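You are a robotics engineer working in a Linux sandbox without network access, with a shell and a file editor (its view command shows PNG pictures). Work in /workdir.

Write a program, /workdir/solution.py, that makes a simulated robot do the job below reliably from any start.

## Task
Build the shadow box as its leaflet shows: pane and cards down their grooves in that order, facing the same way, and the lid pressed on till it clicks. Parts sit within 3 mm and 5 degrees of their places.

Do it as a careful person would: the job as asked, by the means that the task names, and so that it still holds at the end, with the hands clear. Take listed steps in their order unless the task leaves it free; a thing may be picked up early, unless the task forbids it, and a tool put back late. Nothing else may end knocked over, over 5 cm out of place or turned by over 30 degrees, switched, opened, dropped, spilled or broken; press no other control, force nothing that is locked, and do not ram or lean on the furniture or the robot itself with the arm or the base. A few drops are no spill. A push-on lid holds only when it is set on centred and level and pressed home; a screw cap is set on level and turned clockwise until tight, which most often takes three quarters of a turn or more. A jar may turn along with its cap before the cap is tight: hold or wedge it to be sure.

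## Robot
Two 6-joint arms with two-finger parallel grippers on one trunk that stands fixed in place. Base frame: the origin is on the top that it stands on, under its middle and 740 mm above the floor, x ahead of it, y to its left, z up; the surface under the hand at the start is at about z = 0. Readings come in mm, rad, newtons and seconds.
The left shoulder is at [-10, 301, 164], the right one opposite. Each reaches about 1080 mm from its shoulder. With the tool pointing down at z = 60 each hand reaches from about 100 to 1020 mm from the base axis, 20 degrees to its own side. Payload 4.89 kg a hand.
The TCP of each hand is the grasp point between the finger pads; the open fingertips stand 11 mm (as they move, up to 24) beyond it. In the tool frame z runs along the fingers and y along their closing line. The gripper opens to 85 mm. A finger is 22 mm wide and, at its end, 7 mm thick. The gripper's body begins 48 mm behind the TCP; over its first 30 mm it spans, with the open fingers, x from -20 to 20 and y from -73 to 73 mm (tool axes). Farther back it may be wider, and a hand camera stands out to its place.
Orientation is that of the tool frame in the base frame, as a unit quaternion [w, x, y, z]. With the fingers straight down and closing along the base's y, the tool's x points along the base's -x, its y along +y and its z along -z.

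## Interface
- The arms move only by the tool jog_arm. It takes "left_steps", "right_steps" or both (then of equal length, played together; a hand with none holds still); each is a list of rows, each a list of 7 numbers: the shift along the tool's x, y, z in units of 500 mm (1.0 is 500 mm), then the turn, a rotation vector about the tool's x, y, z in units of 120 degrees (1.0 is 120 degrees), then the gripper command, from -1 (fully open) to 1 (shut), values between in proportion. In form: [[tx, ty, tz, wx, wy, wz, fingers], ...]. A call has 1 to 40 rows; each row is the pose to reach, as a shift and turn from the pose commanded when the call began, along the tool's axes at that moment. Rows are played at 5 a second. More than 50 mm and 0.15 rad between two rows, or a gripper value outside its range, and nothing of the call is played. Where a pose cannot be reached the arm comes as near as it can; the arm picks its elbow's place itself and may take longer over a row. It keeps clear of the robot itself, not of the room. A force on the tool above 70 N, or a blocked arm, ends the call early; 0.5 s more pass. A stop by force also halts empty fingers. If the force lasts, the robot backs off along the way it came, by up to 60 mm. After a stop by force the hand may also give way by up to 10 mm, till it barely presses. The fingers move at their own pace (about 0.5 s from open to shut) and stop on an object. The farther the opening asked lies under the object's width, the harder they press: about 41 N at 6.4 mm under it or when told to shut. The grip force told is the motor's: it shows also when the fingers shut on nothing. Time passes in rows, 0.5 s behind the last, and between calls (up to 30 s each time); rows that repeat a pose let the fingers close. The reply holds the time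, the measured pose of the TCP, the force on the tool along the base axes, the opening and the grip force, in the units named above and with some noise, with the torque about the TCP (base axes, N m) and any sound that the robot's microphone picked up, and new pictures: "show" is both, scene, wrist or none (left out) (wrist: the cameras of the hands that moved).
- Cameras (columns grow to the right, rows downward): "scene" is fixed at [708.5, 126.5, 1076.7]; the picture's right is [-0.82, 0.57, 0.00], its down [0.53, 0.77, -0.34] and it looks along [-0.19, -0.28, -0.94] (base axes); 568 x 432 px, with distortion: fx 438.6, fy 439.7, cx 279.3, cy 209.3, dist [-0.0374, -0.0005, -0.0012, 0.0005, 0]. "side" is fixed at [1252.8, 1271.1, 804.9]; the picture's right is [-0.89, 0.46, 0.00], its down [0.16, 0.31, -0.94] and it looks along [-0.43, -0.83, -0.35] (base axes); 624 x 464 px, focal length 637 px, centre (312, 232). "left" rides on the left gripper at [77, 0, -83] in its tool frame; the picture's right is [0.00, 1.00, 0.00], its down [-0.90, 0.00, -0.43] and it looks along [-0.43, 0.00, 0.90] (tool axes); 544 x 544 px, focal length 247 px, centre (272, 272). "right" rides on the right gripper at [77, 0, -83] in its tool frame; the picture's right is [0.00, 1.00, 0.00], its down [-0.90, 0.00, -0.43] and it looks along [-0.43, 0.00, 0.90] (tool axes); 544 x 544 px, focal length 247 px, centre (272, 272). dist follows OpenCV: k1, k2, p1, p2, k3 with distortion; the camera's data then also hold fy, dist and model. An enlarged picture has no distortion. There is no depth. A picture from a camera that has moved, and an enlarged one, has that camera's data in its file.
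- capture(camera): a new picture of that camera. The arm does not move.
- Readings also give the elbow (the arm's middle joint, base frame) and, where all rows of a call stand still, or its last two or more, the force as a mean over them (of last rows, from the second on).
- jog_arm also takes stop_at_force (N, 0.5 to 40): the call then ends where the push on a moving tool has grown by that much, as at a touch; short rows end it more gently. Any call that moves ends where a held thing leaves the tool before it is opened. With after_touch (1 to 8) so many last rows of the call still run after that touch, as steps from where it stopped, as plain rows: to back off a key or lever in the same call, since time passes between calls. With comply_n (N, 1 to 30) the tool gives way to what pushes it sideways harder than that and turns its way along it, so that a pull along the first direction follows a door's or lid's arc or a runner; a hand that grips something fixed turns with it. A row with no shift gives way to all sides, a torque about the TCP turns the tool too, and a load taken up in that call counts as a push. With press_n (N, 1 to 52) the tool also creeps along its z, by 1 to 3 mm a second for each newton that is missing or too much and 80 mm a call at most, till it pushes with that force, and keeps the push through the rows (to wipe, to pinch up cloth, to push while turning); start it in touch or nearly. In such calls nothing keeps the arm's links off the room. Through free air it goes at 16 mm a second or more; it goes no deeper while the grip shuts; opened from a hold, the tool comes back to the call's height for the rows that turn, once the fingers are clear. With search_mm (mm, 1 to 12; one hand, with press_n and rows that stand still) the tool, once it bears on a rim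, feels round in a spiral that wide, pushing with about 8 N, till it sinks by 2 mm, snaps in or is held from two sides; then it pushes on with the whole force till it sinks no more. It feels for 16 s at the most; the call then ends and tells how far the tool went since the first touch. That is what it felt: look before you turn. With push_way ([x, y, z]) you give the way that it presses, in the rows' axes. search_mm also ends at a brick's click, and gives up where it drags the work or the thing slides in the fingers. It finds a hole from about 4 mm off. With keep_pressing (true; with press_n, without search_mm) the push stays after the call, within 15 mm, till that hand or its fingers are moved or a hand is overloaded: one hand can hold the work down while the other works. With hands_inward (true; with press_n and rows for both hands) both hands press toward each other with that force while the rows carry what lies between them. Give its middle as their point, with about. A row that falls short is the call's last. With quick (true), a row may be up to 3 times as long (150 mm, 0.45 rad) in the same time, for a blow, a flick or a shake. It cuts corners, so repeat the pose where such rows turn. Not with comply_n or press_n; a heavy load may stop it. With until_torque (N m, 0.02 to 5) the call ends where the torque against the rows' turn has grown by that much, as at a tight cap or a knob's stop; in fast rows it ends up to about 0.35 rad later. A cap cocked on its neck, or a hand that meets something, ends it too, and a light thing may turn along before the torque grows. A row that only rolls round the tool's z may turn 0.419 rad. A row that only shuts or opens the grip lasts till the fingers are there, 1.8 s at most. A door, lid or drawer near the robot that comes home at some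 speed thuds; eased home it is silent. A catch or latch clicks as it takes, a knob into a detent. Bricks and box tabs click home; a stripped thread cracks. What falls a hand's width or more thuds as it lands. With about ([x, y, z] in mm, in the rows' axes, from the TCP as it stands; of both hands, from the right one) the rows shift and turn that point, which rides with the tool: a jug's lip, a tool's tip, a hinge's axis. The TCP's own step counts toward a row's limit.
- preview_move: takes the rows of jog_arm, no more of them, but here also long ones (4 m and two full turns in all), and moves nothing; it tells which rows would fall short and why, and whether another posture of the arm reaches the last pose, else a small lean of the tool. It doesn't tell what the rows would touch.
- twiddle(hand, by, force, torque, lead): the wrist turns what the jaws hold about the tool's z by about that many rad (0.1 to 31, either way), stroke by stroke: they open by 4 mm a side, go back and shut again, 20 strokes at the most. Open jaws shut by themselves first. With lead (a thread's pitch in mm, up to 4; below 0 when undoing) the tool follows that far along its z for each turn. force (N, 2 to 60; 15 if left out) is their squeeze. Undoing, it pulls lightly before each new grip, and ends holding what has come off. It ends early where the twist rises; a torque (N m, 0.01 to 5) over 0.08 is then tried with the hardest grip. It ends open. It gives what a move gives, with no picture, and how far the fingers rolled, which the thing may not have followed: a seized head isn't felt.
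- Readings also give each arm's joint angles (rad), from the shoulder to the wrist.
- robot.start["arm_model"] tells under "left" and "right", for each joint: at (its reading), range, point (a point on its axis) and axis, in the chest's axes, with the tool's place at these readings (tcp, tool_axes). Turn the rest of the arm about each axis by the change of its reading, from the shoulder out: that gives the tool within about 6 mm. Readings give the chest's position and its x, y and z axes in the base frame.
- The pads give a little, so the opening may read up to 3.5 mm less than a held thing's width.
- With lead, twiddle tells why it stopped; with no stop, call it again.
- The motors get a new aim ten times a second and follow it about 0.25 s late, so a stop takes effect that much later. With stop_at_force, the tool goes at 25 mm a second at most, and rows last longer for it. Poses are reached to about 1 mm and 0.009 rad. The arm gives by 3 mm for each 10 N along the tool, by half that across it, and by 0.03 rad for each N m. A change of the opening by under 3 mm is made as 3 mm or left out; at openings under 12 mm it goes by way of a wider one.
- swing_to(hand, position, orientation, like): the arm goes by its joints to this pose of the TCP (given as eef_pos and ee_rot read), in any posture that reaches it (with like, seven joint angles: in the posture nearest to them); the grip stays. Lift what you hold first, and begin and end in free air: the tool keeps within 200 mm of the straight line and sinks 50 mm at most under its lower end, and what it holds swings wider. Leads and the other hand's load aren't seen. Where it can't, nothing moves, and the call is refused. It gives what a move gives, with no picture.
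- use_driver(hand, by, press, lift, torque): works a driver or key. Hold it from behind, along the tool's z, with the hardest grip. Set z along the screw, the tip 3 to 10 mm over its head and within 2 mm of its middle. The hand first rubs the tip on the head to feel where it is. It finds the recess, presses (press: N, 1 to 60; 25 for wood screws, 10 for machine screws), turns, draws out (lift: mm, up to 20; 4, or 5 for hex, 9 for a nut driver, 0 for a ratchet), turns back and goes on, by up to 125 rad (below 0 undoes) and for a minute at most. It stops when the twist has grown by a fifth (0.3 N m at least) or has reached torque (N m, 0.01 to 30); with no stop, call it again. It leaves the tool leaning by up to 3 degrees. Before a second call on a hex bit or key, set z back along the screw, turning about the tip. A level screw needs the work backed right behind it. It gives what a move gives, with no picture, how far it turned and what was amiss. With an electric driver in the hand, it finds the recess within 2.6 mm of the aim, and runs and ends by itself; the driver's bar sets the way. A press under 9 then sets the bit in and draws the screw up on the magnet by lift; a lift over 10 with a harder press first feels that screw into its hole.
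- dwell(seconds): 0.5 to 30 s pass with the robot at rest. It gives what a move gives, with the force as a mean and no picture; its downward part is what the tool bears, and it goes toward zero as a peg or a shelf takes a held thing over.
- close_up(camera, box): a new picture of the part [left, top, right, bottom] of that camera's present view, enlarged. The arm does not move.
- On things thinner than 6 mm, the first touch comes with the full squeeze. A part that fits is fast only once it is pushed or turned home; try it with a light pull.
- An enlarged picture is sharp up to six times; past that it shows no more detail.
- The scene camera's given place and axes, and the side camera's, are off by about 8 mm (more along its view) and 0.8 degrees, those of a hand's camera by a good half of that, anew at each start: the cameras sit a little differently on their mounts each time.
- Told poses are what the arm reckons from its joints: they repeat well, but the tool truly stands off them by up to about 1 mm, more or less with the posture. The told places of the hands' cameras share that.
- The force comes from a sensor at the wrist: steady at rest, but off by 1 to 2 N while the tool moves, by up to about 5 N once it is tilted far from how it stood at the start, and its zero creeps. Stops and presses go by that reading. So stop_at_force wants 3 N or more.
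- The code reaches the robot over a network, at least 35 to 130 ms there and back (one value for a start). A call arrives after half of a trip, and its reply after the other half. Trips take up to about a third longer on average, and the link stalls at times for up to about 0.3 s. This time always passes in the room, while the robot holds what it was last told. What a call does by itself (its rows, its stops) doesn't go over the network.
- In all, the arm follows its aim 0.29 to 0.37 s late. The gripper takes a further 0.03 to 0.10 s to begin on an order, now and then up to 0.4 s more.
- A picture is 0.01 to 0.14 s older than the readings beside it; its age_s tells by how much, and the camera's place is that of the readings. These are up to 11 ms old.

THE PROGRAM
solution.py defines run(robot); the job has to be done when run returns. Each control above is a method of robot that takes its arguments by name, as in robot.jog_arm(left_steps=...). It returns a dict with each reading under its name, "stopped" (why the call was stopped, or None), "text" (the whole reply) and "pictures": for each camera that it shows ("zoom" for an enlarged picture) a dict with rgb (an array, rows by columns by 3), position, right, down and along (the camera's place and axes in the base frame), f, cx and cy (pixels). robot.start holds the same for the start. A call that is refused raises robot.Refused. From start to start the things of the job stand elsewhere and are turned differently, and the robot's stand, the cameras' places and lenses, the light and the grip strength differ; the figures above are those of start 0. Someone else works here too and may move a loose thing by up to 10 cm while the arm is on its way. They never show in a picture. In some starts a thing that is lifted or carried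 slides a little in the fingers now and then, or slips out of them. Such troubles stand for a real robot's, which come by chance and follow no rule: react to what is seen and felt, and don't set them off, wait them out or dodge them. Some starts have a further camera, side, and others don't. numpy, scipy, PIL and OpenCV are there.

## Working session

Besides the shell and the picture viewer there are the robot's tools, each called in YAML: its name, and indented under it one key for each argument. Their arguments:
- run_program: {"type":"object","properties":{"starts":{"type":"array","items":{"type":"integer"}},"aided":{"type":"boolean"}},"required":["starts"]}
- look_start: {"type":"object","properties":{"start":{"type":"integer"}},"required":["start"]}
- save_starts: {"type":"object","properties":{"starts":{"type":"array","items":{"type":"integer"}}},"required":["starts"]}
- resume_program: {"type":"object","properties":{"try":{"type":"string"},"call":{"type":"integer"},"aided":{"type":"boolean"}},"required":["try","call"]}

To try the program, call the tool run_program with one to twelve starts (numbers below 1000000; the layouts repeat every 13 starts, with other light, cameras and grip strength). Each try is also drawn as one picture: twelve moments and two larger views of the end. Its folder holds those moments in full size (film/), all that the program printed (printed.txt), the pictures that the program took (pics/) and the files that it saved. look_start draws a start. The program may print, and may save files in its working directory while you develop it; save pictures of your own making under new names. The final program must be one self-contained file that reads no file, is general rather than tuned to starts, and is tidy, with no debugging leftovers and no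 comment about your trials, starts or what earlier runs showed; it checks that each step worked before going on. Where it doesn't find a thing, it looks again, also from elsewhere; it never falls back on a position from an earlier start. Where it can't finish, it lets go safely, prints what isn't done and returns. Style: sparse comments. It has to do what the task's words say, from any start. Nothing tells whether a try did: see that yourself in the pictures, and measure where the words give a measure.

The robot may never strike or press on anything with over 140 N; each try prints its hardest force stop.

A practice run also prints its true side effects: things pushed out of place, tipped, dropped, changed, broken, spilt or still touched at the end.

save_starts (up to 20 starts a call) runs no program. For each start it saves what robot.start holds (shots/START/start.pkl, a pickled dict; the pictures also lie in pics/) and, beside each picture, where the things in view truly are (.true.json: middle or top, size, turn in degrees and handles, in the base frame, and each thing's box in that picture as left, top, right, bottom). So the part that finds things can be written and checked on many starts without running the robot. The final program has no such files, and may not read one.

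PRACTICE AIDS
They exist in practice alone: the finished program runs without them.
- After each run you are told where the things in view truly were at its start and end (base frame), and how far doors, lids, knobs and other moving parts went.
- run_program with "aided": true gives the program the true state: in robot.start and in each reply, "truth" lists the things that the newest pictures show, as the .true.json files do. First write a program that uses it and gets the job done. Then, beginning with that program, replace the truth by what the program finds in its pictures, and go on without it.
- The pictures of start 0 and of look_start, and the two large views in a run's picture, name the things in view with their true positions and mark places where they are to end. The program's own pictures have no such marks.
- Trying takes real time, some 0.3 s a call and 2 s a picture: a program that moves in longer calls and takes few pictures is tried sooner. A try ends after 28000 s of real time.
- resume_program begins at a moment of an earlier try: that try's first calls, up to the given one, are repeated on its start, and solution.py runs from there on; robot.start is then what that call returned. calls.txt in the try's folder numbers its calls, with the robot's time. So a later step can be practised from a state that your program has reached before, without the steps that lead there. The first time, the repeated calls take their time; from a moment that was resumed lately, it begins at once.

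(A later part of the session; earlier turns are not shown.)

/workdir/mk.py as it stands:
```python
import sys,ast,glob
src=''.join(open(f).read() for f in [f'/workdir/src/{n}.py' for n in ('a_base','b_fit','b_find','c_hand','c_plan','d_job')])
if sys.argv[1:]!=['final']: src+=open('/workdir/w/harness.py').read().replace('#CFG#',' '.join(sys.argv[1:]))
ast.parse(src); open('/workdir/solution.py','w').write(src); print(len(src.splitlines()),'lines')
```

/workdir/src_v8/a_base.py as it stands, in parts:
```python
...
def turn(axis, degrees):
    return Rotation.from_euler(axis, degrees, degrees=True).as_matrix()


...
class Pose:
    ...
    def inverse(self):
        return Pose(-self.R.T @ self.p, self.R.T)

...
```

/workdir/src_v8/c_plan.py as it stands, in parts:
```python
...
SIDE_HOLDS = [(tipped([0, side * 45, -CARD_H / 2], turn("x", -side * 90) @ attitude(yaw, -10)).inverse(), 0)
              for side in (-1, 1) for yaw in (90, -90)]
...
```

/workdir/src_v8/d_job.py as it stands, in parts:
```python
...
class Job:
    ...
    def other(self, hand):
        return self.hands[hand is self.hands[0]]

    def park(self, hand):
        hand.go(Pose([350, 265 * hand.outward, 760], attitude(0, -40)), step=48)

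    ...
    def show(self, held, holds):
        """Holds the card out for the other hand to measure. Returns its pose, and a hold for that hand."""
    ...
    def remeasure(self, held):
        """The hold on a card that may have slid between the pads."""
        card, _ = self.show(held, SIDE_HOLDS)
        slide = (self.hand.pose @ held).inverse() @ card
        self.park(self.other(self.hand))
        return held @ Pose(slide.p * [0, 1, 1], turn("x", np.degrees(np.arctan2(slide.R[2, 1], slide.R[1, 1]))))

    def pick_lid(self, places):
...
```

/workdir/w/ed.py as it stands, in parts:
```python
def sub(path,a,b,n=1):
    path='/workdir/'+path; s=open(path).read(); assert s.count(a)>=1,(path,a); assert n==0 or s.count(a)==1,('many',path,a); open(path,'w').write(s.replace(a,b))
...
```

```bash
cd /workdir && for r in 211 213; do sed -n '/^==/,$p' runs/025_start$r/log.txt | grep 'offset\|remeasured\|stop\|end\|moved\|PRINT' | cut -c1-130 ; echo; done
```

```text
  offset (0, -0.857169045324441, 5.643338534403305, np.float64(4.571532602126366))
   [stop] 39 stopped in row 14 (left hand): the force on the tool changed by as much as was asked; the  [418.5, 97.9, 221.3] [-0.1
  46 remeasured left off [-0.5 -0.2  1. ] tilt 57 tip [ -0.   -0.5 -26.5] tool z [0.0, -0.73, -0.68] grip 23.9 2.0
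  end [-27.   0.   3.] 90.0 0
  offset (0, 0.4252748205900839, 9.966448267641487, np.float64(-5.718293984221738))
   [stop] 68 stopped in row 12 (left hand): the force on the tool changed by as much as was asked; the  [427.5, 94.5, 219.2] [-0.4
  75 remeasured left off [-0.3 -0.   0.3] tilt 52 tip [ -0.3  -0.5 -26.6] tool z [-0.0, -0.67, -0.74] grip 23.2 1.6
  end [-18.  -1.   3.] 90.0 0
  offset (0, 0.7434999450300953, 3.740580062305975, np.float64(4.712529528792048))
   [stop] 99 stopped in row 16 (left hand): the force on the tool changed by as much as was asked; the  [436.4, 96.0, 221.5] [0.1,
  107 remeasured left off [-0.3 -0.8  0.9] tilt 32 tip [  0.4   1.1 -26.6] tool z [0.0, -0.68, -0.74] grip 23.4 1.6
  end [-9.  1.  3.] 90.0 0
  offset (0, 0.17007872705886964, 6.680652618665494, np.float64(4.679437636333407))
   [stop] 142 stopped in row 13 (right hand): the force on the tool changed by as much as was asked; the [444.9, 105.6, 221.5] [0.
  149 remeasured right off [-0.8 -0.1  0. ] tilt 53 tip [ -0.6  -0.7 -26.2] tool z [0.01, 0.68, -0.73] grip 23.0 1.6
  end [0. 0. 3.] 90.0 0
  offset (0, -0.21394946441480203, 3.9288524639852445, np.float64(-5.825084067083145))
   [stop] 180 stopped in row 17 (left hand): the force on the tool changed by as much as was asked; the  [453.8, 94.3, 220.1] [0.1
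  187 remeasured left off [-0.3 -0.8  0.6] tilt 52 tip [  0.1  -0.6 -26.2] tool z [-0.0, -0.67, -0.74] grip 22.6 1.6
  end [9. 1. 3.] 90.0 0
  offset (0, 1.3037014649481102, 9.796515087953935, np.float64(2.316988092006845))
   [stop] 210 stopped in row 8 (left hand): the force on the tool changed by as much as was asked; the c [463.1, 95.1, 223.9] [-0.
  218 remeasured left off [ 0.2 -1.5  0.6] tilt 34 tip [ -0.2   1.6 -27. ] tool z [0.0, -0.69, -0.72] grip 23.2 1.6
   [stop] 229 stopped in row 16 (left hand): the force on the tool changed by as much as was asked; the  [462.8, 97.6, 224.4] [0.2
  236 remeasured left off [-0.  -0.8  0.8] tilt 55 tip [ -0.2  -0.8 -27.4] tool z [-0.0, -0.7, -0.71] grip 22.7 1.6
  end [18.  1.  3.] 90.0 0
  offset (0, 0.9488081108881938, 6.542365090164297, np.float64(-4.291315061651572))
   [stop] 262 stopped in row 14 (left hand): the force on the tool changed by as much as was asked; the  [471.0, 94.3, 220.5] [-0.
  269 remeasured left off [-0.4  0.3 -0.1] tilt 53 tip [ -0.2  -0.1 -27.2] tool z [0.0, -0.68, -0.73] grip 23.6 2.0
  end [27.  0.  3.] 89.0 0
   [stop] 298 stopped in row 12 (left hand): the force on the tool changed by as much as was asked; the  [444.8, 99.5, 162.1] [0.5

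  offset (0, 0.1672062554135156, 7.938733503689309, np.float64(-3.585854864779767))
   [stop] 42 stopped in row 12 (left hand): the force on the tool changed by as much as was asked; the  [418.2, 95.0, 221.9] [0.4,
  49 remeasured left off [ 0.4 -0.  -0.3] tilt 53 tip [  0.2  -0.3 -27.2] tool z [-0.0, -0.69, -0.73] grip 32.7 2.0
  end [-27.   0.   3.] 90.0 0
  offset (0, 0.06906115553919748, 8.847398260948724, np.float64(-5.385429615619941))
   [stop] 71 stopped in row 13 (left hand): the force on the tool changed by as much as was asked; the  [427.1, 94.3, 220.1] [0.4,
  78 remeasured left off [ 0.1 -1.5  0.1] tilt 53 tip [ -0.1  -1.4 -27. ] tool z [-0.0, -0.68, -0.74] grip 31.6 1.6
  end [-18.  -1.   3.] 90.0 0
  offset (0, 1.2466255165262188, 4.851949408205587, np.float64(-5.92829362466205))
   [stop] 103 stopped in row 16 (left hand): the force on the tool changed by as much as was asked; the  [435.1, 93.4, 218.8] [0.7
  110 remeasured left off [ 0.1 -0.3  0.6] tilt 52 tip [ -0.   -0.4 -27.3] tool z [0.0, -0.67, -0.74] grip 31.9 1.6
  end [-8. -1.  3.] 90.0 0
  offset (0, -0.7240522788236138, 5.176837643132381, np.float64(-3.5152880903122767))
   [stop] 133 stopped in row 14 (right hand): the force on the tool changed by as much as was asked; the [444.8, 104.0, 222.4] [-0
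  141 remeasured right off [ 0.7  0.7 -0.1] tilt 33 tip [ -0.   -1.3 -27.4] tool z [-0.0, 0.68, -0.73] grip 32.0 1.6
  end [ 1. -1.  3.] 90.0 0
  offset (0, -0.46933843463787195, 9.950969679244515, np.float64(3.1833248216232928))
   [stop] 171 stopped in row 9 (left hand): the force on the tool changed by as much as was asked; the c [454.7, 96.6, 223.1] [0.6
  178 remeasured left off [ 0.1 -1.   0. ] tilt 56 tip [  0.2  -0.8 -27.2] tool z [0.0, -0.73, -0.69] grip 32.0 1.6
  end [ 9. -2.  3.] 90.0 0
  offset (0, 0.10774714300243562, 9.426272506784937, np.float64(-3.680158215694936))
   [stop] 208 stopped in row 11 (right hand): the force on the tool changed by as much as was asked; the [462.5, 103.3, 222.8] [-0
  223 remeasured right off [0.4 0.6 0.2] tilt 56 tip [ -0.1  -2.1 -24.8] tool z [0.0, 0.68, -0.73] grip 31.7 1.6
  end [18.  1.  3.] 90.0 0
  offset (0, 0.19679255553753625, 4.632525757240491, np.float64(-5.818882884392465))
   [stop] 246 stopped in row 17 (left hand): the force on the tool changed by as much as was asked; the  [471.2, 94.6, 219.1] [0.9
  253 remeasured left off [-0.3 -0.5  0.7] tilt 52 tip [ -0.3  -1.  -27.1] tool z [-0.0, -0.68, -0.74] grip 32.3 2.0
  end [27. -2.  3.] 90.0 0
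   [stop] 279 stopped in row 13 (left hand): the force on the tool changed by as much as was asked; the  [444.7, 100.4, 162.7] [0.
```

View /workdir/runs/025_start209/film.png

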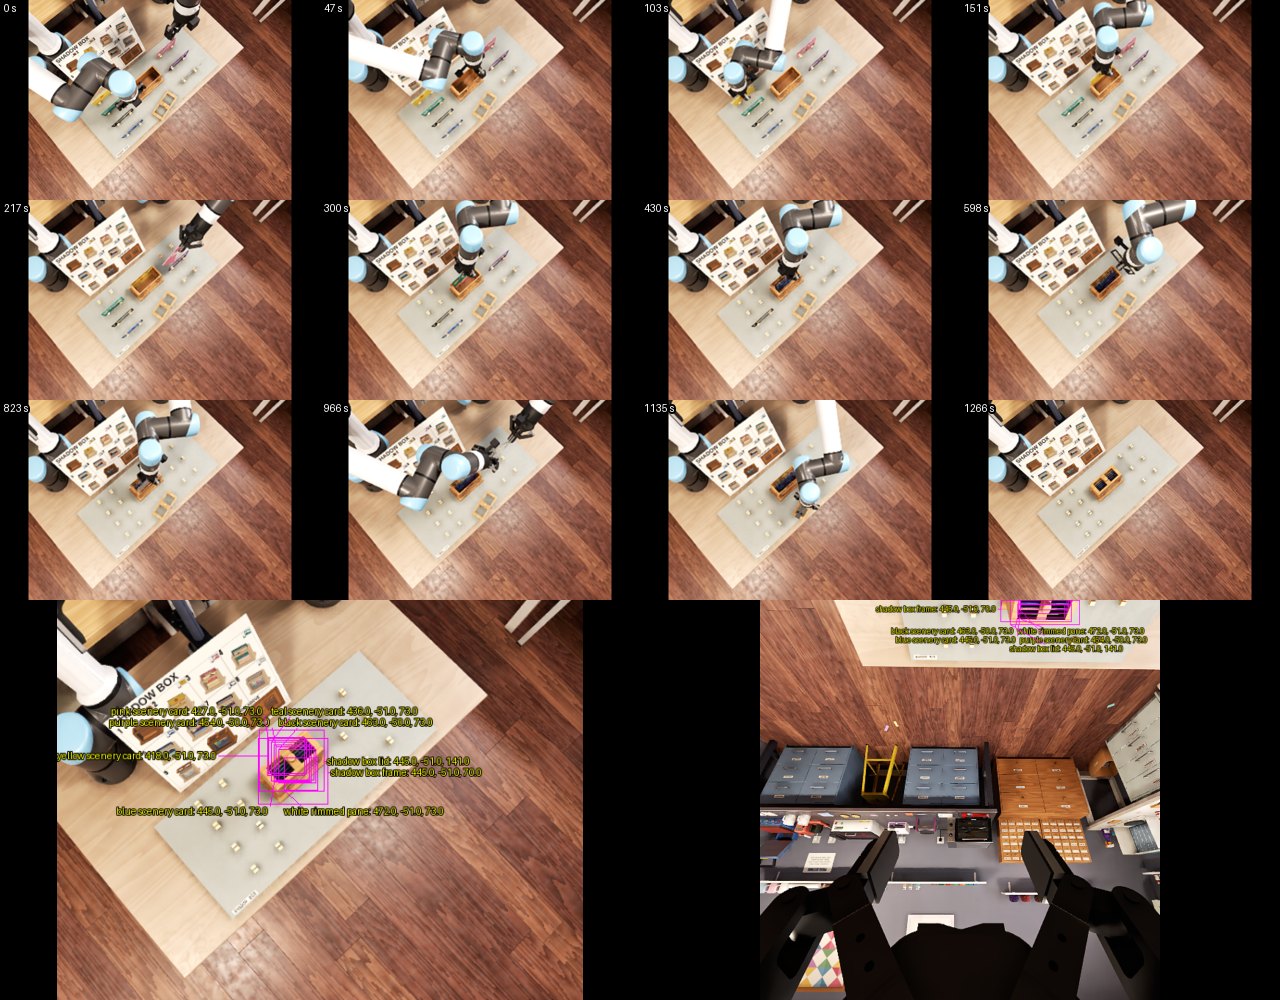

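```bash
cd /workdir && export PYTHONPATH=$PYTHONPATH:w && python3 - <<'E'
from ed import *
sub(J,'''        card, _ = self.show(held, SIDE_HOLDS)
        slide = (self.hand.pose @ held).inverse() @ card
        self.park(self.other(self.hand))
        return held @ Pose(slide.p * [0, 1, 1], turn("x", np.degrees(np.arctan2(slide.R[2, 1], slide.R[1, 1]))))
''','''        hand, (card, _) = self.hand, self.show(held, SIDE_HOLDS)
        slide = (hand.pose @ held).inverse() @ card
        truly = held @ Pose(slide.p * [0, 1, 1], turn("x", np.degrees(np.arctan2(slide.R[2, 1], slide.R[1, 1]))))
        hand.source = hand.source @ held @ truly.inverse()
        self.park(self.other(hand))
        return truly
''')
E
cat src/b_fit.py src/b_find.py
```

```text
# ---------------------------------------------------------------- pictures

class View:
    """A picture from a hand's camera, placed by the TCP reading and the camera's mount."""

    def __init__(self, picture, tcp, mount):
        self.rgb = np.asarray(picture["rgb"]).astype(np.float32)
        self.told = np.array([picture[k] for k in ("right", "down", "along")], float)
        self.f, self.centre = picture["f"], np.array([picture["cx"], picture["cy"]], float)
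        self.size = np.array(self.rgb.shape[1::-1])
        self.tcp = np.array(tcp, float)
        self.clear = np.pad(np.ones(self.size[::-1] - 6, np.uint8), 3)
        self.maps = {}
        self.place(mount)

    def place(self, mount):
        self.eye = self.tcp + self.told.T @ mount[:3]
        self.axes = Rotation.from_rotvec(mount[3:]).as_matrix().T @ self.told

    def project(self, points):
        d = (np.asarray(points, float) - self.eye) @ self.axes.T
        return self.centre + self.f * d[..., :2] / np.maximum(d[..., 2:], 1.0)

    def scale(self, points):
        """Pixels per mm there."""
        return self.f / np.maximum((np.asarray(points) - self.eye) @ self.axes[2], 1.0)

    def span(self, length, places):
        return min(int(length * self.scale(places.mean(0)) + 0.5), 20)

    def cover(self, corners):
        """Marks a convex body that blocks the view."""
        hull = cv2.convexHull(np.clip(self.project(corners), -9000, 9000).astype(np.int32))
        cv2.fillConvexPoly(self.clear, hull, 0)

    def pixel(self, u, v):
        """The number of the pixel there; the picture's margin stands for all that lies beyond it."""
        width, height = (int(n) for n in self.size)
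        return np.clip(v, 0, height - 1).astype(np.int32) * width + np.clip(u, 0, width - 1).astype(np.int32)

    def shows(self, uv):
        return self.clear.take(self.pixel(uv[..., 0], uv[..., 1])) > 0

    def sights(self, p, R, points):
        """For many poses of a thing, the slopes of the rays to its points, and their pixels."""
        x, y, z = turned(self.axes @ R, points) + np.float32((p - self.eye) @ self.axes.T).T[..., None]
        reach = 1 / np.maximum(z, 1)
        x, y = x * reach, y * reach
        f, cx, cy = (float(n) for n in (self.f, *self.centre))
        return x, y, self.pixel(cx + f * x, cy + f * y)

    def likeness(self, colour, slack=0):
        """How much each pixel, or one within slack, looks like the colour, judged against the grey board."""
        if slack:
            if (colour, slack) not in self.maps:
                self.maps[colour, slack] = widened(self.likeness(colour), slack)
            return self.maps[colour, slack]
        if colour not in self.maps:
            soft = cv2.GaussianBlur(self.rgb, (0, 0), 1) + 3
            tint = np.log(soft[::4, ::4, [0, 2]] / soft[::4, ::4, [1]])
            grey = soft[::4, ::4][(np.abs(tint).max(2) < 0.24) & (soft[::4, ::4, 1] > 70)]
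            board = np.median(grey, axis=0) if len(grey) > 200 else np.full(3, 170)
            # Overexposed pixels have lost the light's colour cast.
            board = board * (board.mean() / board) ** ramp(soft.max(2, keepdims=True), 215, 255)
            hue, rich, light = cv2.split(cv2.cvtColor((soft / board).astype(np.float32), cv2.COLOR_RGB2HSV))
            if colour in HUES:
                middle, width, least = HUES[colour]
                like = ramp(np.abs(wrap(hue - middle)), width + 4, width - 4) * ramp(rich, least, least + 0.12)
                like *= ramp(light * rich, 0.04, 0.09)
            elif colour == "black":
                like = ramp(light, 0.5, 0.3) * ramp(light * rich, 0.13, 0.07)
            else:
                like = ramp(light, 0.2, 0.35) * ramp(rich, 0.4, 0.25)
            self.maps[colour] = like
        return self.maps[colour]

    def edges(self, slack):
        """For each direction, how clear an edge runs within slack pixels of each pixel."""
        if 0 not in self.maps:
            soft = cv2.GaussianBlur(np.log(self.rgb + 25), (0, 0), 1.1)
            gx, gy = (cv2.Sobel(soft, cv2.CV_32F, *order) / 8 for order in ((1, 0), (0, 1)))
            xx, xy, yy = ((a * b).sum(2) for a, b in ((gx, gx), (gx, gy), (gy, gy)))
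            self.maps[0] = np.empty((DIRECTIONS, *xx.shape), np.uint8)
            for way, clarity in enumerate(self.maps[0]):
                c, s = (float(f(way * np.pi / DIRECTIONS)) for f in (np.cos, np.sin))
                power = yy * c * c - 2 * xy * c * s + xx * s * s
                across, along = np.sqrt(np.abs(power)), np.sqrt(np.abs(xx + yy - power))
                clarity[:] = 255 * np.maximum(across - 1.5 * along, 0) / (across + 0.03)
        if slack not in self.maps:
            self.maps[slack] = np.array([widened(clarity, slack) for clarity in self.maps[0]])
        return self.maps[slack]


def widened(image, slack):
    disc = cv2.getStructuringElement(cv2.MORPH_ELLIPSE, (2 * slack + 1,) * 2)
    return cv2.GaussianBlur(cv2.dilate(image, disc), (0, 0), slack / 2)


def ramp(value, zero, one):
    return np.clip((value - zero) / (one - zero), 0, 1)


def turned(R, points):
    """x, y and z of the points, for each of many turns."""
    return np.float32(np.swapaxes(R, 0, 1)) @ np.float32(points.T)


def sample(image, uv):
    at = [uv[..., 1] - 0.5, uv[..., 0] - 0.5]
    if image.ndim == 2:
        return map_coordinates(image, at, order=1, mode="nearest")
    return np.stack([sample(image[..., k], uv) for k in range(image.shape[2])], -1)


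def box(low, high):
    return np.array([[x, y, z] for z in (high[2], low[2]) for x in (low[0], high[0]) for y in (low[1], high[1])])


def solid(low, high, step):
    """Points that fill a box."""
    axes = [np.linspace(a, b, int(np.ceil((b - a) / step)) + 1) for a, b in zip(low, high)]
    return np.stack(np.meshgrid(*axes), -1).reshape(-1, 3)


def box_edges(low, high):
    """End, end and the normals of the two faces that meet there."""
    unit, ends = np.eye(3), np.array([low, high], float)
    for axis, i, j in product(range(3), (0, 1), (0, 1)):
        u, v = (axis + 1) % 3, (axis + 2) % 3
        foot = ends[i, u] * unit[u] + ends[j, v] * unit[v]
        yield (*(foot + ends[:, [axis]] * unit[axis]), (2 * i - 1) * unit[u], (2 * j - 1) * unit[v])


def top_edges(low, high):
    corners = box([*low, 0], [*high, 0])[[0, 1, 3, 2]].astype(float)
    return [(a, b, UP, UP) for a, b in zip(corners, np.roll(corners, 1, 0))]


def outline(corners, count):
    """Points spread along a closed polygon."""
    corners = np.array(corners, float)
    shares = (np.arange(count)[:, None, None] + 0.5) / count
    return (corners + shares * (np.roll(corners, 1, 0) - corners)).reshape(-1, 3)


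class Shape:
    """Dots along the edges of a thing, spots that have its colour and spots beside it, in its own axes."""

    def __init__(self, edges, colour, spots, beside=None, leans=(0,), enough=0.5):
        self.colour, self.spots, self.beside, self.leans, self.enough = colour, spots, beside, leans, enough
        dots = []
        for a, b, *normals in edges:
            length = np.linalg.norm(b - a)
            if length > 10:
                dots += [(a + (k + 0.5) / 20 * (b - a), (b - a) / length, *normals) for k in range(20)]
        self.points, self.tangents, *self.normals = np.array(dots).transpose(1, 0, 2)

    def facing(self, p, R, view, dots=slice(None)):
        """For many poses, which dots lie on a face that is turned to the camera."""
        eye = np.float32((view.eye - p)[:, None] @ R)[:, 0]
        first, second = (eye @ np.float32(n[dots].T) > (n * self.points)[dots].sum(1) for n in self.normals)
        return first | second

    def coloured(self, p, R, views, slack=0):
        def share(spots, least, slack=0):
            found = seen = 0
            for view in views:
                pixels = view.sights(p, R, spots)[2]
                shown = view.clear.take(pixels)
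                found = found + (view.likeness(self.colour, view.span(slack, p)).take(pixels) * shown).sum(1)
                seen = seen + shown.sum(1)
            return found / np.maximum(seen, least)

        own = share(self.spots, 0.6 * len(self.spots), slack)
        return own if self.beside is None else own * ramp(own - share(self.beside, 1), 0, 0.3)

    def outlined(self, p, R, views, slack, every=1):
        found = seen = whole = 0
        dots = slice(every // 2, None, every)
        for view in views:
            x, y, pixels = view.sights(p, R, self.points[dots])
            dx, dy, dz = turned(view.axes @ R, self.tangents[dots])
            way = np.rint(np.arctan2(dy - y * dz, dx - x * dz) * (DIRECTIONS / np.pi)).astype(np.int32) % DIRECTIONS
            facing = self.facing(p, R, view, dots)
            shown = facing * view.clear.take(pixels)
            edges = view.edges(view.span(slack, p))
            found = found + (edges.take(way * view.clear.size + pixels) * shown).sum(1) / 255
            seen, whole = seen + shown.sum(1), np.maximum(whole, facing.sum(1))
        return found / np.maximum(seen, 0.75 * whole + 1e-6)

    def rate(self, p, R, views, slack, every):
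        """How well each of many poses matches the pictures, in colour and, where that is fair, in outline."""
        def batches(numbers):
            return np.array_split(numbers, len(numbers) // 1000 + 1)

        scores = np.concatenate([self.coloured(p[k], R[k], views, slack / 2) for k in batches(np.arange(len(p)))])
        scores[scores < 0.5 * scores.max()] = 0
        for k in batches(np.flatnonzero(scores)):
            if len(k):
                scores[k] = np.sqrt(scores[k]) * self.outlined(p[k], R[k], views, slack, every)
        return scores

    def search(self, views, about, spans, step, keep=1):
        """The best poses on a level grid round a pose. spans: x and y in mm, yaw in degrees."""
        steps = (step, step, 0.9 * step)
        x, y, yaws = (size * np.arange(-(span // size), span // size + 1) for span, size in zip(spans, steps))
        places = about.p + np.array([(a, b, 0) for a in x for b in y])
        turns = np.array([turn("z", about.yaw + yaw) @ turn("y", lean) for yaw in yaws for lean in self.leans], "f")
        scores = self.rate(np.tile(np.float32(places), (len(turns), 1)), np.repeat(turns, len(places), 0), views,
                           0.6 * step, 2).reshape(len(turns), -1)
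        best, left = [], scores.max(0)
        for _ in range(keep):
            k = np.argmax(left)
            best.append(Pose(places[k], Rotation.from_matrix(turns[np.argmax(scores[:, k])]).as_matrix()))
            left[(np.abs(places - places[k]) < 2.5 * step).all(1)] = -1
        return best

    def trace(self, pose, view, reach):
        """The dots that show, and the nearest clear edge across each: dot numbers, pixels and normals."""
        uv = view.project(pose(self.points))
        dots = np.flatnonzero(self.facing(pose.p[None], pose.R[None], view)[0] & view.shows(uv))
        uv, along = uv[dots], view.project(pose(self.points + self.tangents)[dots]) - uv[dots]
        along /= np.linalg.norm(along, axis=1, keepdims=True) + 1e-9
        across = along[:, ::-1] * [1, -1]
        reach = np.maximum(reach * view.scale(pose(self.points[dots])), 1.5)[:, None]
        offsets = np.arange(-20, 20.1, 0.5)
        grid = uv[:, None] + offsets[:, None] * across[:, None]
        colours = np.mean([sample(view.rgb, grid + k * along[:, None]) for k in (-3, -1, 1, 3)], 0)
        slope = np.linalg.norm(gaussian_filter1d(colours, 1.6, axis=1, order=1, mode="nearest"), axis=2)
        before, top, after = slope[:, :-2], slope[:, 1:-1], slope[:, 2:]
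        contrast = top / (colours[:, 1:-1].mean(2) + 25)
        worth = (top >= before) & (top > after) & (contrast > 0.008) & (np.abs(offsets[1:-1]) < 1.5 * reach)
        worth = worth * contrast / (contrast + 0.03) * np.exp(-(offsets[1:-1] / reach) ** 2)
        at = np.arange(len(dots)), np.argmax(worth, axis=1)
        nudge = 0.25 * (after - before)[at] / np.maximum((2 * top - before - after)[at], 1e-6)
        good = worth[at] > 0
        return dots[good], (uv + (offsets[1:-1][at[1]] + nudge)[:, None] * across)[good], across[good], len(dots)

    def fit(self, views, place, x0, spread, reaches=(1.5, 0.8, 0.5)):
        """Refines x so that the pose place(x, view) lies on the pictures' edges.

        Returns x and the share of the dots that found an edge.
        """
        def misses(x):
            found = []
            for view, (dots, uv, across, _) in zip(views, marks):
                points = place(x, view)(self.points[dots])
                found.append(((view.project(points) - uv) * across).sum(1) / view.scale(points))
            return np.concatenate(found)

        x, spread = np.array(x0, float), np.array(spread, float)
        for reach in reaches:
            marks = [self.trace(place(x, view), view, reach) for view in views]
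            x = least_squares(lambda x: np.r_[misses(x), 0.3 * (x - x0) / spread], x, x_scale=spread, max_nfev=20,
                              loss=forgiving(len(x)), f_scale=reach / 3).x
        return x, np.sum(np.abs(misses(x)) < 0.4) / max(sum(mark[3] for mark in marks), 40)

    def settle(self, views, pose, spread=None):
        """The pose nearby that fits best, and how sure it is, from 0 to 1."""
        def place(x, _=None):
            return pose @ Pose(x[:3], Rotation.from_rotvec(np.radians(x[3:])).as_matrix())

        x, share = self.fit(views, place, np.zeros(6), spread or (3, 3, 1.5, 0.01, 0.01 + max(self.leans), 2))
        pose = place(x)
        at = pose.p[None], pose.R[None], views
        return pose, share * (ramp(self.coloured(*at), 0, self.enough) * np.sqrt(self.outlined(*at, 0.25)))[0]

    def find(self, views, about, spans, step):
        """The best pose within spans of about, and how sure it is."""
        found = []
        for rough in self.search(views, about, spans, step, keep=2):
            if step > 2:
                rough, = self.search(views, rough, (1.6 * step,) * 3, 1.5)
            for start in self.search(views, rough, (2.5, 2.5, 1), 0.5, keep=3):
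                found.append(self.settle(views, start))
        return surest(found)

    def hunt(self, views, p, R):
        """Climbs from the best of many poses, in all six freedoms. Returns the top one and how sure it is."""
        chance, middle, tries = np.random.default_rng(0), self.spots.mean(0), 40
        shown = sum(view.clear.take(view.sights(p, R, middle[None])[2][:, 0]) for view in views)
        enough = shown >= min(shown.max(), 2)
        p, R = p[enough], R[enough]
        for slack, keep in ((8, 400), (4, 80), (2, 16), (1, 5)):
            best = np.argsort(-self.rate(p, R, views, slack, 4))[:keep]
            p, R = p[best], R[best]
            for _ in range(4):
                shifts, spins = chance.normal(0, 0.5 * slack, (2, len(p) * tries, 3))
                shifts[::tries] = spins[::tries] = 0
                old = np.repeat(R, tries, 0)
                R = Rotation.from_rotvec(spins, degrees=True).as_matrix() @ old
                p = np.repeat(p, tries, 0) + shifts + (old - R) @ middle
                best = self.rate(p, R, views, slack, 4).reshape(-1, tries).argmax(1) + np.arange(0, len(p), tries)
                p, R = p[best], R[best]
        return surest(self.settle(views, Pose(*at), LOOSE) for at in zip(p, R))


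def surest(findings):
    return max(findings, key=lambda finding: finding[1])


def forgiving(priors):
    """Cauchy's loss and its derivatives, but for the last residuals, which stay squares."""
    def loss(z):
        values = np.array([np.log1p(z), 1 / (1 + z), -1 / (1 + z) ** 2])
        values[:, -priors:] = z[-priors:], np.ones(priors), np.zeros(priors)
        return values

    return loss


def rectangle(x, y):
    return [[-x, -y, 0], [-x, y, 0], [x, y, 0], [x, -y, 0]]


def card_shape(colour):
    edges = list(box_edges([-CARD_T / 2, -CARD_W / 2, -CARD_H], [CARD_T / 2, CARD_W / 2, 0]))
    border = outline([[0, -67, -6], [0, 67, -6], [0, 67, -95], [0, -67, -95]], 8)
    beside = outline([[0, -90, 20], [0, 90, 20], [0, 90, -120], [0, -90, -120]], 4)
    return Shape(edges, colour, border, None if colour == "pane" else beside, leans=(-1.8, 0, 1.8))


def top_edge_shape(colour):
    return Shape(top_edges([-CARD_T / 2, -62], [CARD_T / 2, 62]), colour, solid([0, -62, 0], [0, 62, 0], 3),
                 solid([-2.5, -62, 0], [2.5, 62, 0], 6))


def scenery_shape(colour):
    """Only the yellow card's picture doesn't show from behind."""
    corners, front = np.array([(0, y, height - CARD_H) for y, height in SCENERY[colour]], float), np.eye(3)[0]
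    return Shape([(a, b, front, front if colour == "yellow" else -front) for a, b in zip(corners, corners[1:])],
                 colour, corners)


FRAME = Shape([edge for edge in box_edges([-36, -80, -80], [36, 80, 0]) if edge[1][2] == 0]
              + top_edges([-31, -71.5], [31, 71.5]), "wood",
              outline(rectangle(33.5, 76), 8), outline(rectangle(52, 100), 5), enough=0.95)
CARDS = {colour: card_shape(colour) for colour in ORDER}
LID = Shape([*box_edges([-36, -80, -6], [36, 80, 0]), *top_edges([-26, 12], [26, 64]),
             *top_edges([-26, -64], [26, -12])], "wood", outline(rectangle(31, 72), 8),
            np.r_[outline(rectangle(48, 92), 4), outline(rectangle(10, 40), 1)[::2]])


# ---------------------------------------------------------------- finding things

def sheet_at(x, y, yaw):
    """The leaflet's sheet, from the middle of its lower edge."""
    return Pose.flat(x, y, 3, yaw) @ Pose([0, 0, 0], turn("y", -30))


def sheet_pattern():
    """Points on the sheet and how light the print is there."""
    ink = np.ones((SHEET_H, SHEET_W), np.float32)
    for left, top, right, bottom, shade in SHEET_BLOCKS:
        ink[top:bottom, left:right] = shade
    ink = cv2.GaussianBlur(ink, (0, 0), 5)
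    v, u = np.mgrid[4:SHEET_H:8, 4:SHEET_W:8].reshape(2, -1)
    return np.c_[0 * u, u + 4 - SHEET_W / 2, SHEET_H - v], ink[v, u]


def find_sheet(views):
    points, shades = sheet_pattern()
    images = [cv2.GaussianBlur(v.rgb[..., 2], (0, 0), 2) for v in views]

    def match(x):
        total, seen, placed = 0.0, 0.0, sheet_at(*x)(points)
        for view, image in zip(views, images):
            uv = view.project(placed)
            ok = view.shows(uv)
            if ok.mean() > 0.12:
                total += ok.mean() * correlation(sample(image, uv[ok]), shades[ok])
                seen += ok.mean()
        return total / (seen + 0.1)

    start = max(((x, y, 0) for x in range(200, 360, 14) for y in range(-260, 260, 14)), key=match)
    best = climb(match, start, (6, 6, 3))
    return sheet_at(*best), match(best)


def landings(shape, middle, spread, frame, count=300000):
    """Many poses in which a dropped thing may have come to rest round a place."""
    chance = np.random.default_rng(0)
    if shape is LID:
        angles = chance.uniform(-90, 90, count), *chance.normal(0, 14, (2, count))
    else:
        angles = (chance.normal(0, 10, count), chance.uniform(-160, 160, count).clip(-90, 90),
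                  20 * chance.standard_cauchy(count))
    R = np.float32((Rotation.from_rotvec(chance.normal(0, 0.1, (count, 3)))
                    * Rotation.from_euler("ZYX", np.transpose(angles), degrees=True)).as_matrix())
    centre = shape.spots.mean(0)
    p = np.c_[middle[:2] + chance.uniform(-spread, spread, (count, 2)), chance.uniform(0, 28, count)]
    on_frame = (np.abs(frame.inverse()(p)[:, :2]) < (70, 110)).all(1) & (chance.random(count) < 0.6)
    p[on_frame, 2] = chance.uniform(25, RIM_Z + 5, on_frame.sum())
    p[:, 2] -= (R[:, 2] @ np.float32(shape.points[::19] - centre).T).min(1)
    return np.float32(p - R @ centre), R


def guesses(pose, pivot, shift, angles, count=6000):
    """Many poses near one, shifted and turned about a point in its own axes."""
    chance = np.random.default_rng(0)
    R = pose.R @ Rotation.from_rotvec(chance.normal(0, angles, (count, 3)), degrees=True).as_matrix()
    return pose(pivot) - R @ pivot + chance.normal(0, shift, (count, 3)), R


def find_brink(views, middle):
    """The x of the table's front edge on both sides of a card, or infinity if it doesn't show there."""
    edge = Shape([(np.array([0, 85 * side, 0]), np.array([0, 150 * side, 0]), UP, UP) for side in (-1, 1)], None, None)
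    poses = [Pose.flat(middle[0] + ahead, middle[1], 0, yaw) for ahead in range(5, 70) for yaw in range(-4, 5)]
    scores = edge.outlined(np.array([pose.p for pose in poses]), np.array([pose.R for pose in poses]), views, 0.5)
    return poses[scores.argmax()].p[0] if scores.max() > 0.5 else np.inf


def shows_in_groove(view, colour, seat):
    """How clearly a card's top edge shows down in its groove, from 0 to 1."""
    edge, places = top_edge_shape(colour), seat(solid([-2, 0, -SUNK], [2, 0, -SUNK], 0.25))
    at = places, np.tile(seat.R, (len(places), 1, 1)), [view]
    return np.max(edge.coloured(*at) * edge.outlined(*at, 0.3))


def right_way_round(views, colour, card):
    """Of the four poses with the same outline, the one that the card's picture bears out."""
    scenery, middle = scenery_shape(colour), Pose([0, 0, -CARD_H / 2], np.eye(3))

    def evidence(pose):
        at = pose.p[None], pose.R[None]
        shown = any(scenery.facing(*at, view).any() for view in views)
        return shown * (scenery.outlined(*at, views, 1.2)[0] - 0.35) + 0.03 * np.trace(pose.R)

    return max((card @ middle @ Pose([0, 0, 0], np.diag(signs)) @ middle.inverse()
                for signs in ((1, 1, 1), (1, -1, -1), (-1, 1, -1), (-1, -1, 1))), key=evidence)


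def correlation(a, b):
    a, b = a - a.mean(), b - b.mean()
    return a @ b / np.sqrt((a @ a) * (b @ b) + 1e-9)


def climb(score, start, steps):
    simplex = np.array(start, float) + np.r_[np.zeros((1, len(steps))), np.diag(steps)]
    return minimize(lambda x: -score(x), simplex[0], method="Nelder-Mead",
                    options=dict(initial_simplex=simplex, xatol=0.1, fatol=1e-3, maxfev=250)).x


def fit_mount(views, frame, mount):
    """The camera's true mount and the frame's pose, from pictures of the rim from several sides."""
    def place(x, view):
        view.place(x[4:])
        return Pose.flat(*x[:4])

    def misses(x):
        found = [(view.project(place(x, view)(RIM)) - uv) / view.scale(frame.p) for view, uv in zip(views, corners)]
        return np.r_[np.ravel(found), 0.3 * (x - x0) / spread]

    x0 = np.r_[frame.p, frame.yaw, mount]
    spread = np.array([20, 20, 3, 10, 5, 5, 5, 0.015, 0.015, 0.015])
    corners = []
    for view in views:
        view.place(mount)
        found, _ = surest(FRAME.find([view], frame.raised(dz), (27, 27, 6), 3) for dz in range(-12, 13, 4))
        corners.append(view.project(found(RIM)))
    x = x0
    for scale in (4, 0.7):
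        x = least_squares(misses, x, x_scale=spread, loss=forgiving(len(x)), f_scale=scale).x
    x, share = FRAME.fit(views, place, x, spread)
    return x[4:], Pose.flat(*x[:4]), share
```

```bash
cd /workdir && python3 mk.py final && awk 'length>120' solution.py | head; python3 -m pyflakes solution.py 2>&1 | head; cp solution.py w/final_b.py
```

```text
1365 lines
python3.13: No module named pyflakes
```

run_program:
  starts: [221,222,223,224,225,226]

```text
start 221: the program ran to its end; ended at 487 s after 211 calls; force stops 0; side effects: none; picture: runs/026_start221/film.png
truly, at the start (base frame, mm): shadow box frame middle [445.0, -50.0, 70.0], turned 90.0 degrees; white rimmed pane middle [576.0, 167.0, 59.0], turned 91.0 degrees; black scenery card middle [511.0, -274.0, 59.0], turned 91.0 degrees; purple scenery card middle [476.0, 166.0, 59.0], turned 91.0 degrees; blue scenery card middle [590.0, -273.0, 59.0], turned 91.0 degrees; teal scenery card middle [430.0, -274.0, 59.0], turned 91.0 degrees; pink scenery card middle [375.0, 165.0, 59.0], turned 91.0 degrees; yellow scenery card middle [351.0, -275.0, 59.0], turned 91.0 degrees; shadow box lid middle [598.0, -94.0, 26.0], turned -58.0 degrees
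truly, at the end (base frame, mm): shadow box frame middle [445.0, -50.0, 70.0], turned 89.0 degrees; white rimmed pane middle [471.0, -50.0, 73.0], turned 89.0 degrees; black scenery card middle [463.0, -49.0, 73.0], turned 89.0 degrees; purple scenery card middle [454.0, -51.0, 73.0], turned 89.0 degrees; blue scenery card middle [445.0, -50.0, 73.0], turned 89.0 degrees; teal scenery card middle [436.0, -51.0, 73.0], turned 89.0 degrees; pink scenery card middle [427.0, -49.0, 73.0], turned 89.0 degrees; yellow scenery card middle [418.0, -50.0, 73.0], turned 89.0 degrees; shadow box lid middle [445.0, -50.0, 141.0], turned -91.0 degrees

start 222: the program ran to its end; ended at 435 s after 197 calls; force stops 0; side effects: none; picture: runs/026_start222/film.png
truly, at the start (base frame, mm): shadow box frame middle [445.0, -50.0, 70.0], turned 90.0 degrees; white rimmed pane middle [571.0, 170.0, 59.0], turned 90.0 degrees; black scenery card middle [501.0, -270.0, 59.0], turned 90.0 degrees; purple scenery card middle [472.0, 170.0, 59.0], turned 90.0 degrees; blue scenery card middle [580.0, -270.0, 59.0], turned 90.0 degrees; teal scenery card middle [420.0, -270.0, 59.0], turned 90.0 degrees; pink scenery card middle [370.0, 170.0, 59.0], turned 90.0 degrees; yellow scenery card middle [341.0, -270.0, 59.0], turned 90.0 degrees; shadow box lid middle [601.0, -54.0, 26.0], turned -76.0 degrees; shadow box board middle [470.0, -50.0, 13.0], turned 90.0 degrees
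truly, at the end (base frame, mm): shadow box frame middle [445.0, -51.0, 70.0], turned 90.0 degrees; white rimmed pane middle [472.0, -51.0, 73.0], turned 90.0 degrees; black scenery card middle [463.0, -52.0, 73.0], turned 90.0 degrees; purple scenery card middle [454.0, -50.0, 73.0], turned 90.0 degrees; blue scenery card middle [445.0, -50.0, 73.0], turned 89.0 degrees; teal scenery card middle [436.0, -50.0, 73.0], turned 89.0 degrees; pink scenery card middle [426.0, -50.0, 73.0], turned 90.0 degrees; yellow scenery card middle [418.0, -51.0, 73.0], turned 90.0 degrees; shadow box lid middle [445.0, -51.0, 141.0], turned -90.0 degrees

start 223: the program ran to its end; ended at 482 s after 229 calls; force stops 0; side effects: none; picture: runs/026_start223/film.png
truly, at the start (base frame, mm): shadow box frame middle [445.0, -100.0, 70.0], turned 90.0 degrees; white rimmed pane middle [574.0, 97.0, 59.0], turned 90.0 degrees; black scenery card middle [502.0, -343.0, 59.0], turned 90.0 degrees; purple scenery card middle [474.0, 98.0, 59.0], turned 90.0 degrees; blue scenery card middle [581.0, -343.0, 59.0], turned 90.0 degrees; teal scenery card middle [421.0, -342.0, 59.0], turned 90.0 degrees; pink scenery card middle [373.0, 98.0, 59.0], turned 90.0 degrees; yellow scenery card middle [342.0, -342.0, 59.0], turned 90.0 degrees; shadow box lid middle [599.0, -148.0, 26.0], turned -60.0 degrees; shadow box board middle [472.0, -122.0, 13.0], turned 90.0 degrees; shadow box leaflet middle [180.0, -116.0, 133.0], turned 88.0 degrees
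truly, at the end (base frame, mm): shadow box frame middle [446.0, -100.0, 70.0], turned 89.0 degrees; white rimmed pane middle [473.0, -100.0, 73.0], turned 89.0 degrees; black scenery card middle [464.0, -100.0, 73.0], turned 89.0 degrees; purple scenery card middle [455.0, -100.0, 73.0], turned 89.0 degrees; blue scenery card middle [445.0, -100.0, 73.0], turned 89.0 degrees; teal scenery card middle [437.0, -100.0, 73.0], turned 90.0 degrees; pink scenery card middle [428.0, -100.0, 73.0], turned 90.0 degrees; yellow scenery card middle [419.0, -100.0, 73.0], turned 89.0 degrees; shadow box lid middle [446.0, -100.0, 141.0], turned -91.0 degrees

start 224: the program ran to its end; ended at 470 s after 213 calls; force stops 0; side effects: none; picture: runs/026_start224/film.png
truly, at the start (base frame, mm): shadow box frame middle [445.0, 100.0, 70.0], turned 90.0 degrees; white rimmed pane middle [572.0, 320.0, 59.0], turned 90.0 degrees; black scenery card middle [501.0, -120.0, 59.0], turned 90.0 degrees; purple scenery card middle [472.0, 320.0, 59.0], turned 90.0 degrees; blue scenery card middle [580.0, -120.0, 59.0], turned 90.0 degrees; teal scenery card middle [420.0, -120.0, 59.0], turned 90.0 degrees; pink scenery card middle [370.0, 320.0, 59.0], turned 90.0 degrees; yellow scenery card middle [341.0, -120.0, 59.0], turned 90.0 degrees; shadow box lid middle [583.0, 122.0, 26.0], turned -97.0 degrees
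truly, at the end (base frame, mm): shadow box frame middle [445.0, 100.0, 70.0], turned 90.0 degrees; white rimmed pane middle [472.0, 100.0, 73.0], turned 90.0 degrees; black scenery card middle [463.0, 101.0, 73.0], turned 90.0 degrees; purple scenery card middle [454.0, 99.0, 73.0], turned 90.0 degrees; blue scenery card middle [445.0, 100.0, 73.0], turned 90.0 degrees; teal scenery card middle [436.0, 100.0, 73.0], turned 90.0 degrees; pink scenery card middle [427.0, 100.0, 73.0], turned 90.0 degrees; yellow scenery card middle [418.0, 101.0, 73.0], turned 90.0 degrees; shadow box lid middle [445.0, 100.0, 141.0], turned -90.0 degrees

start 225: the program ran to its end; ended at 470 s after 214 calls; force stops 0; side effects: none; picture: runs/026_start225/film.png
truly, at the start (base frame, mm): shadow box frame middle [445.0, 50.0, 70.0], turned 90.0 degrees; white rimmed pane middle [579.0, 263.0, 59.0], turned 90.0 degrees; black scenery card middle [507.0, -176.0, 59.0], turned 90.0 degrees; purple scenery card middle [479.0, 264.0, 59.0], turned 90.0 degrees; blue scenery card middle [586.0, -177.0, 59.0], turned 90.0 degrees; teal scenery card middle [426.0, -176.0, 59.0], turned 90.0 degrees; pink scenery card middle [378.0, 264.0, 59.0], turned 90.0 degrees; yellow scenery card middle [347.0, -175.0, 59.0], turned 90.0 degrees; shadow box lid middle [581.0, 54.0, 26.0], turned 72.0 degrees
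truly, at the end (base frame, mm): shadow box frame middle [444.0, 49.0, 70.0], turned 91.0 degrees; white rimmed pane middle [471.0, 49.0, 73.0], turned 91.0 degrees; black scenery card middle [462.0, 49.0, 73.0], turned 91.0 degrees; purple scenery card middle [453.0, 48.0, 73.0], turned 91.0 degrees; blue scenery card middle [444.0, 50.0, 73.0], turned 91.0 degrees; teal scenery card middle [435.0, 50.0, 73.0], turned 91.0 degrees; pink scenery card middle [426.0, 50.0, 73.0], turned 91.0 degrees; yellow scenery card middle [417.0, 50.0, 73.0], turned 91.0 degrees; shadow box lid middle [444.0, 49.0, 141.0], turned 90.0 degrees

start 226: the program ran to its end; ended at 501 s after 223 calls; force stops 0; side effects: none; picture: runs/026_start226/film.png
truly, at the start (base frame, mm): shadow box frame middle [445.0, 100.0, 70.0], turned 90.0 degrees; white rimmed pane middle [576.0, 304.0, 59.0], turned 91.0 degrees; black scenery card middle [510.0, -136.0, 59.0], turned 91.0 degrees; purple scenery card middle [476.0, 303.0, 59.0], turned 91.0 degrees; blue scenery card middle [589.0, -136.0, 59.0], turned 91.0 degrees; teal scenery card middle [429.0, -137.0, 59.0], turned 91.0 degrees; pink scenery card middle [375.0, 302.0, 59.0], turned 91.0 degrees; yellow scenery card middle [350.0, -138.0, 59.0], turned 91.0 degrees; shadow box lid middle [587.0, 84.0, 26.0], turned 91.0 degrees; shadow box board middle [477.0, 83.0, 13.0], turned 91.0 degrees
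truly, at the end (base frame, mm): shadow box frame middle [445.0, 100.0, 70.0], turned 89.0 degrees; white rimmed pane middle [472.0, 99.0, 73.0], turned 89.0 degrees; black scenery card middle [463.0, 100.0, 73.0], turned 89.0 degrees; purple scenery card middle [454.0, 100.0, 73.0], turned 89.0 degrees; blue scenery card middle [445.0, 100.0, 73.0], turned 89.0 degrees; teal scenery card middle [436.0, 100.0, 73.0], turned 90.0 degrees; pink scenery card middle [427.0, 98.0, 73.0], turned 90.0 degrees; yellow scenery card middle [418.0, 101.0, 73.0], turned 89.0 degrees; shadow box lid middle [445.0, 100.0, 141.0], turned 89.0 degrees
```

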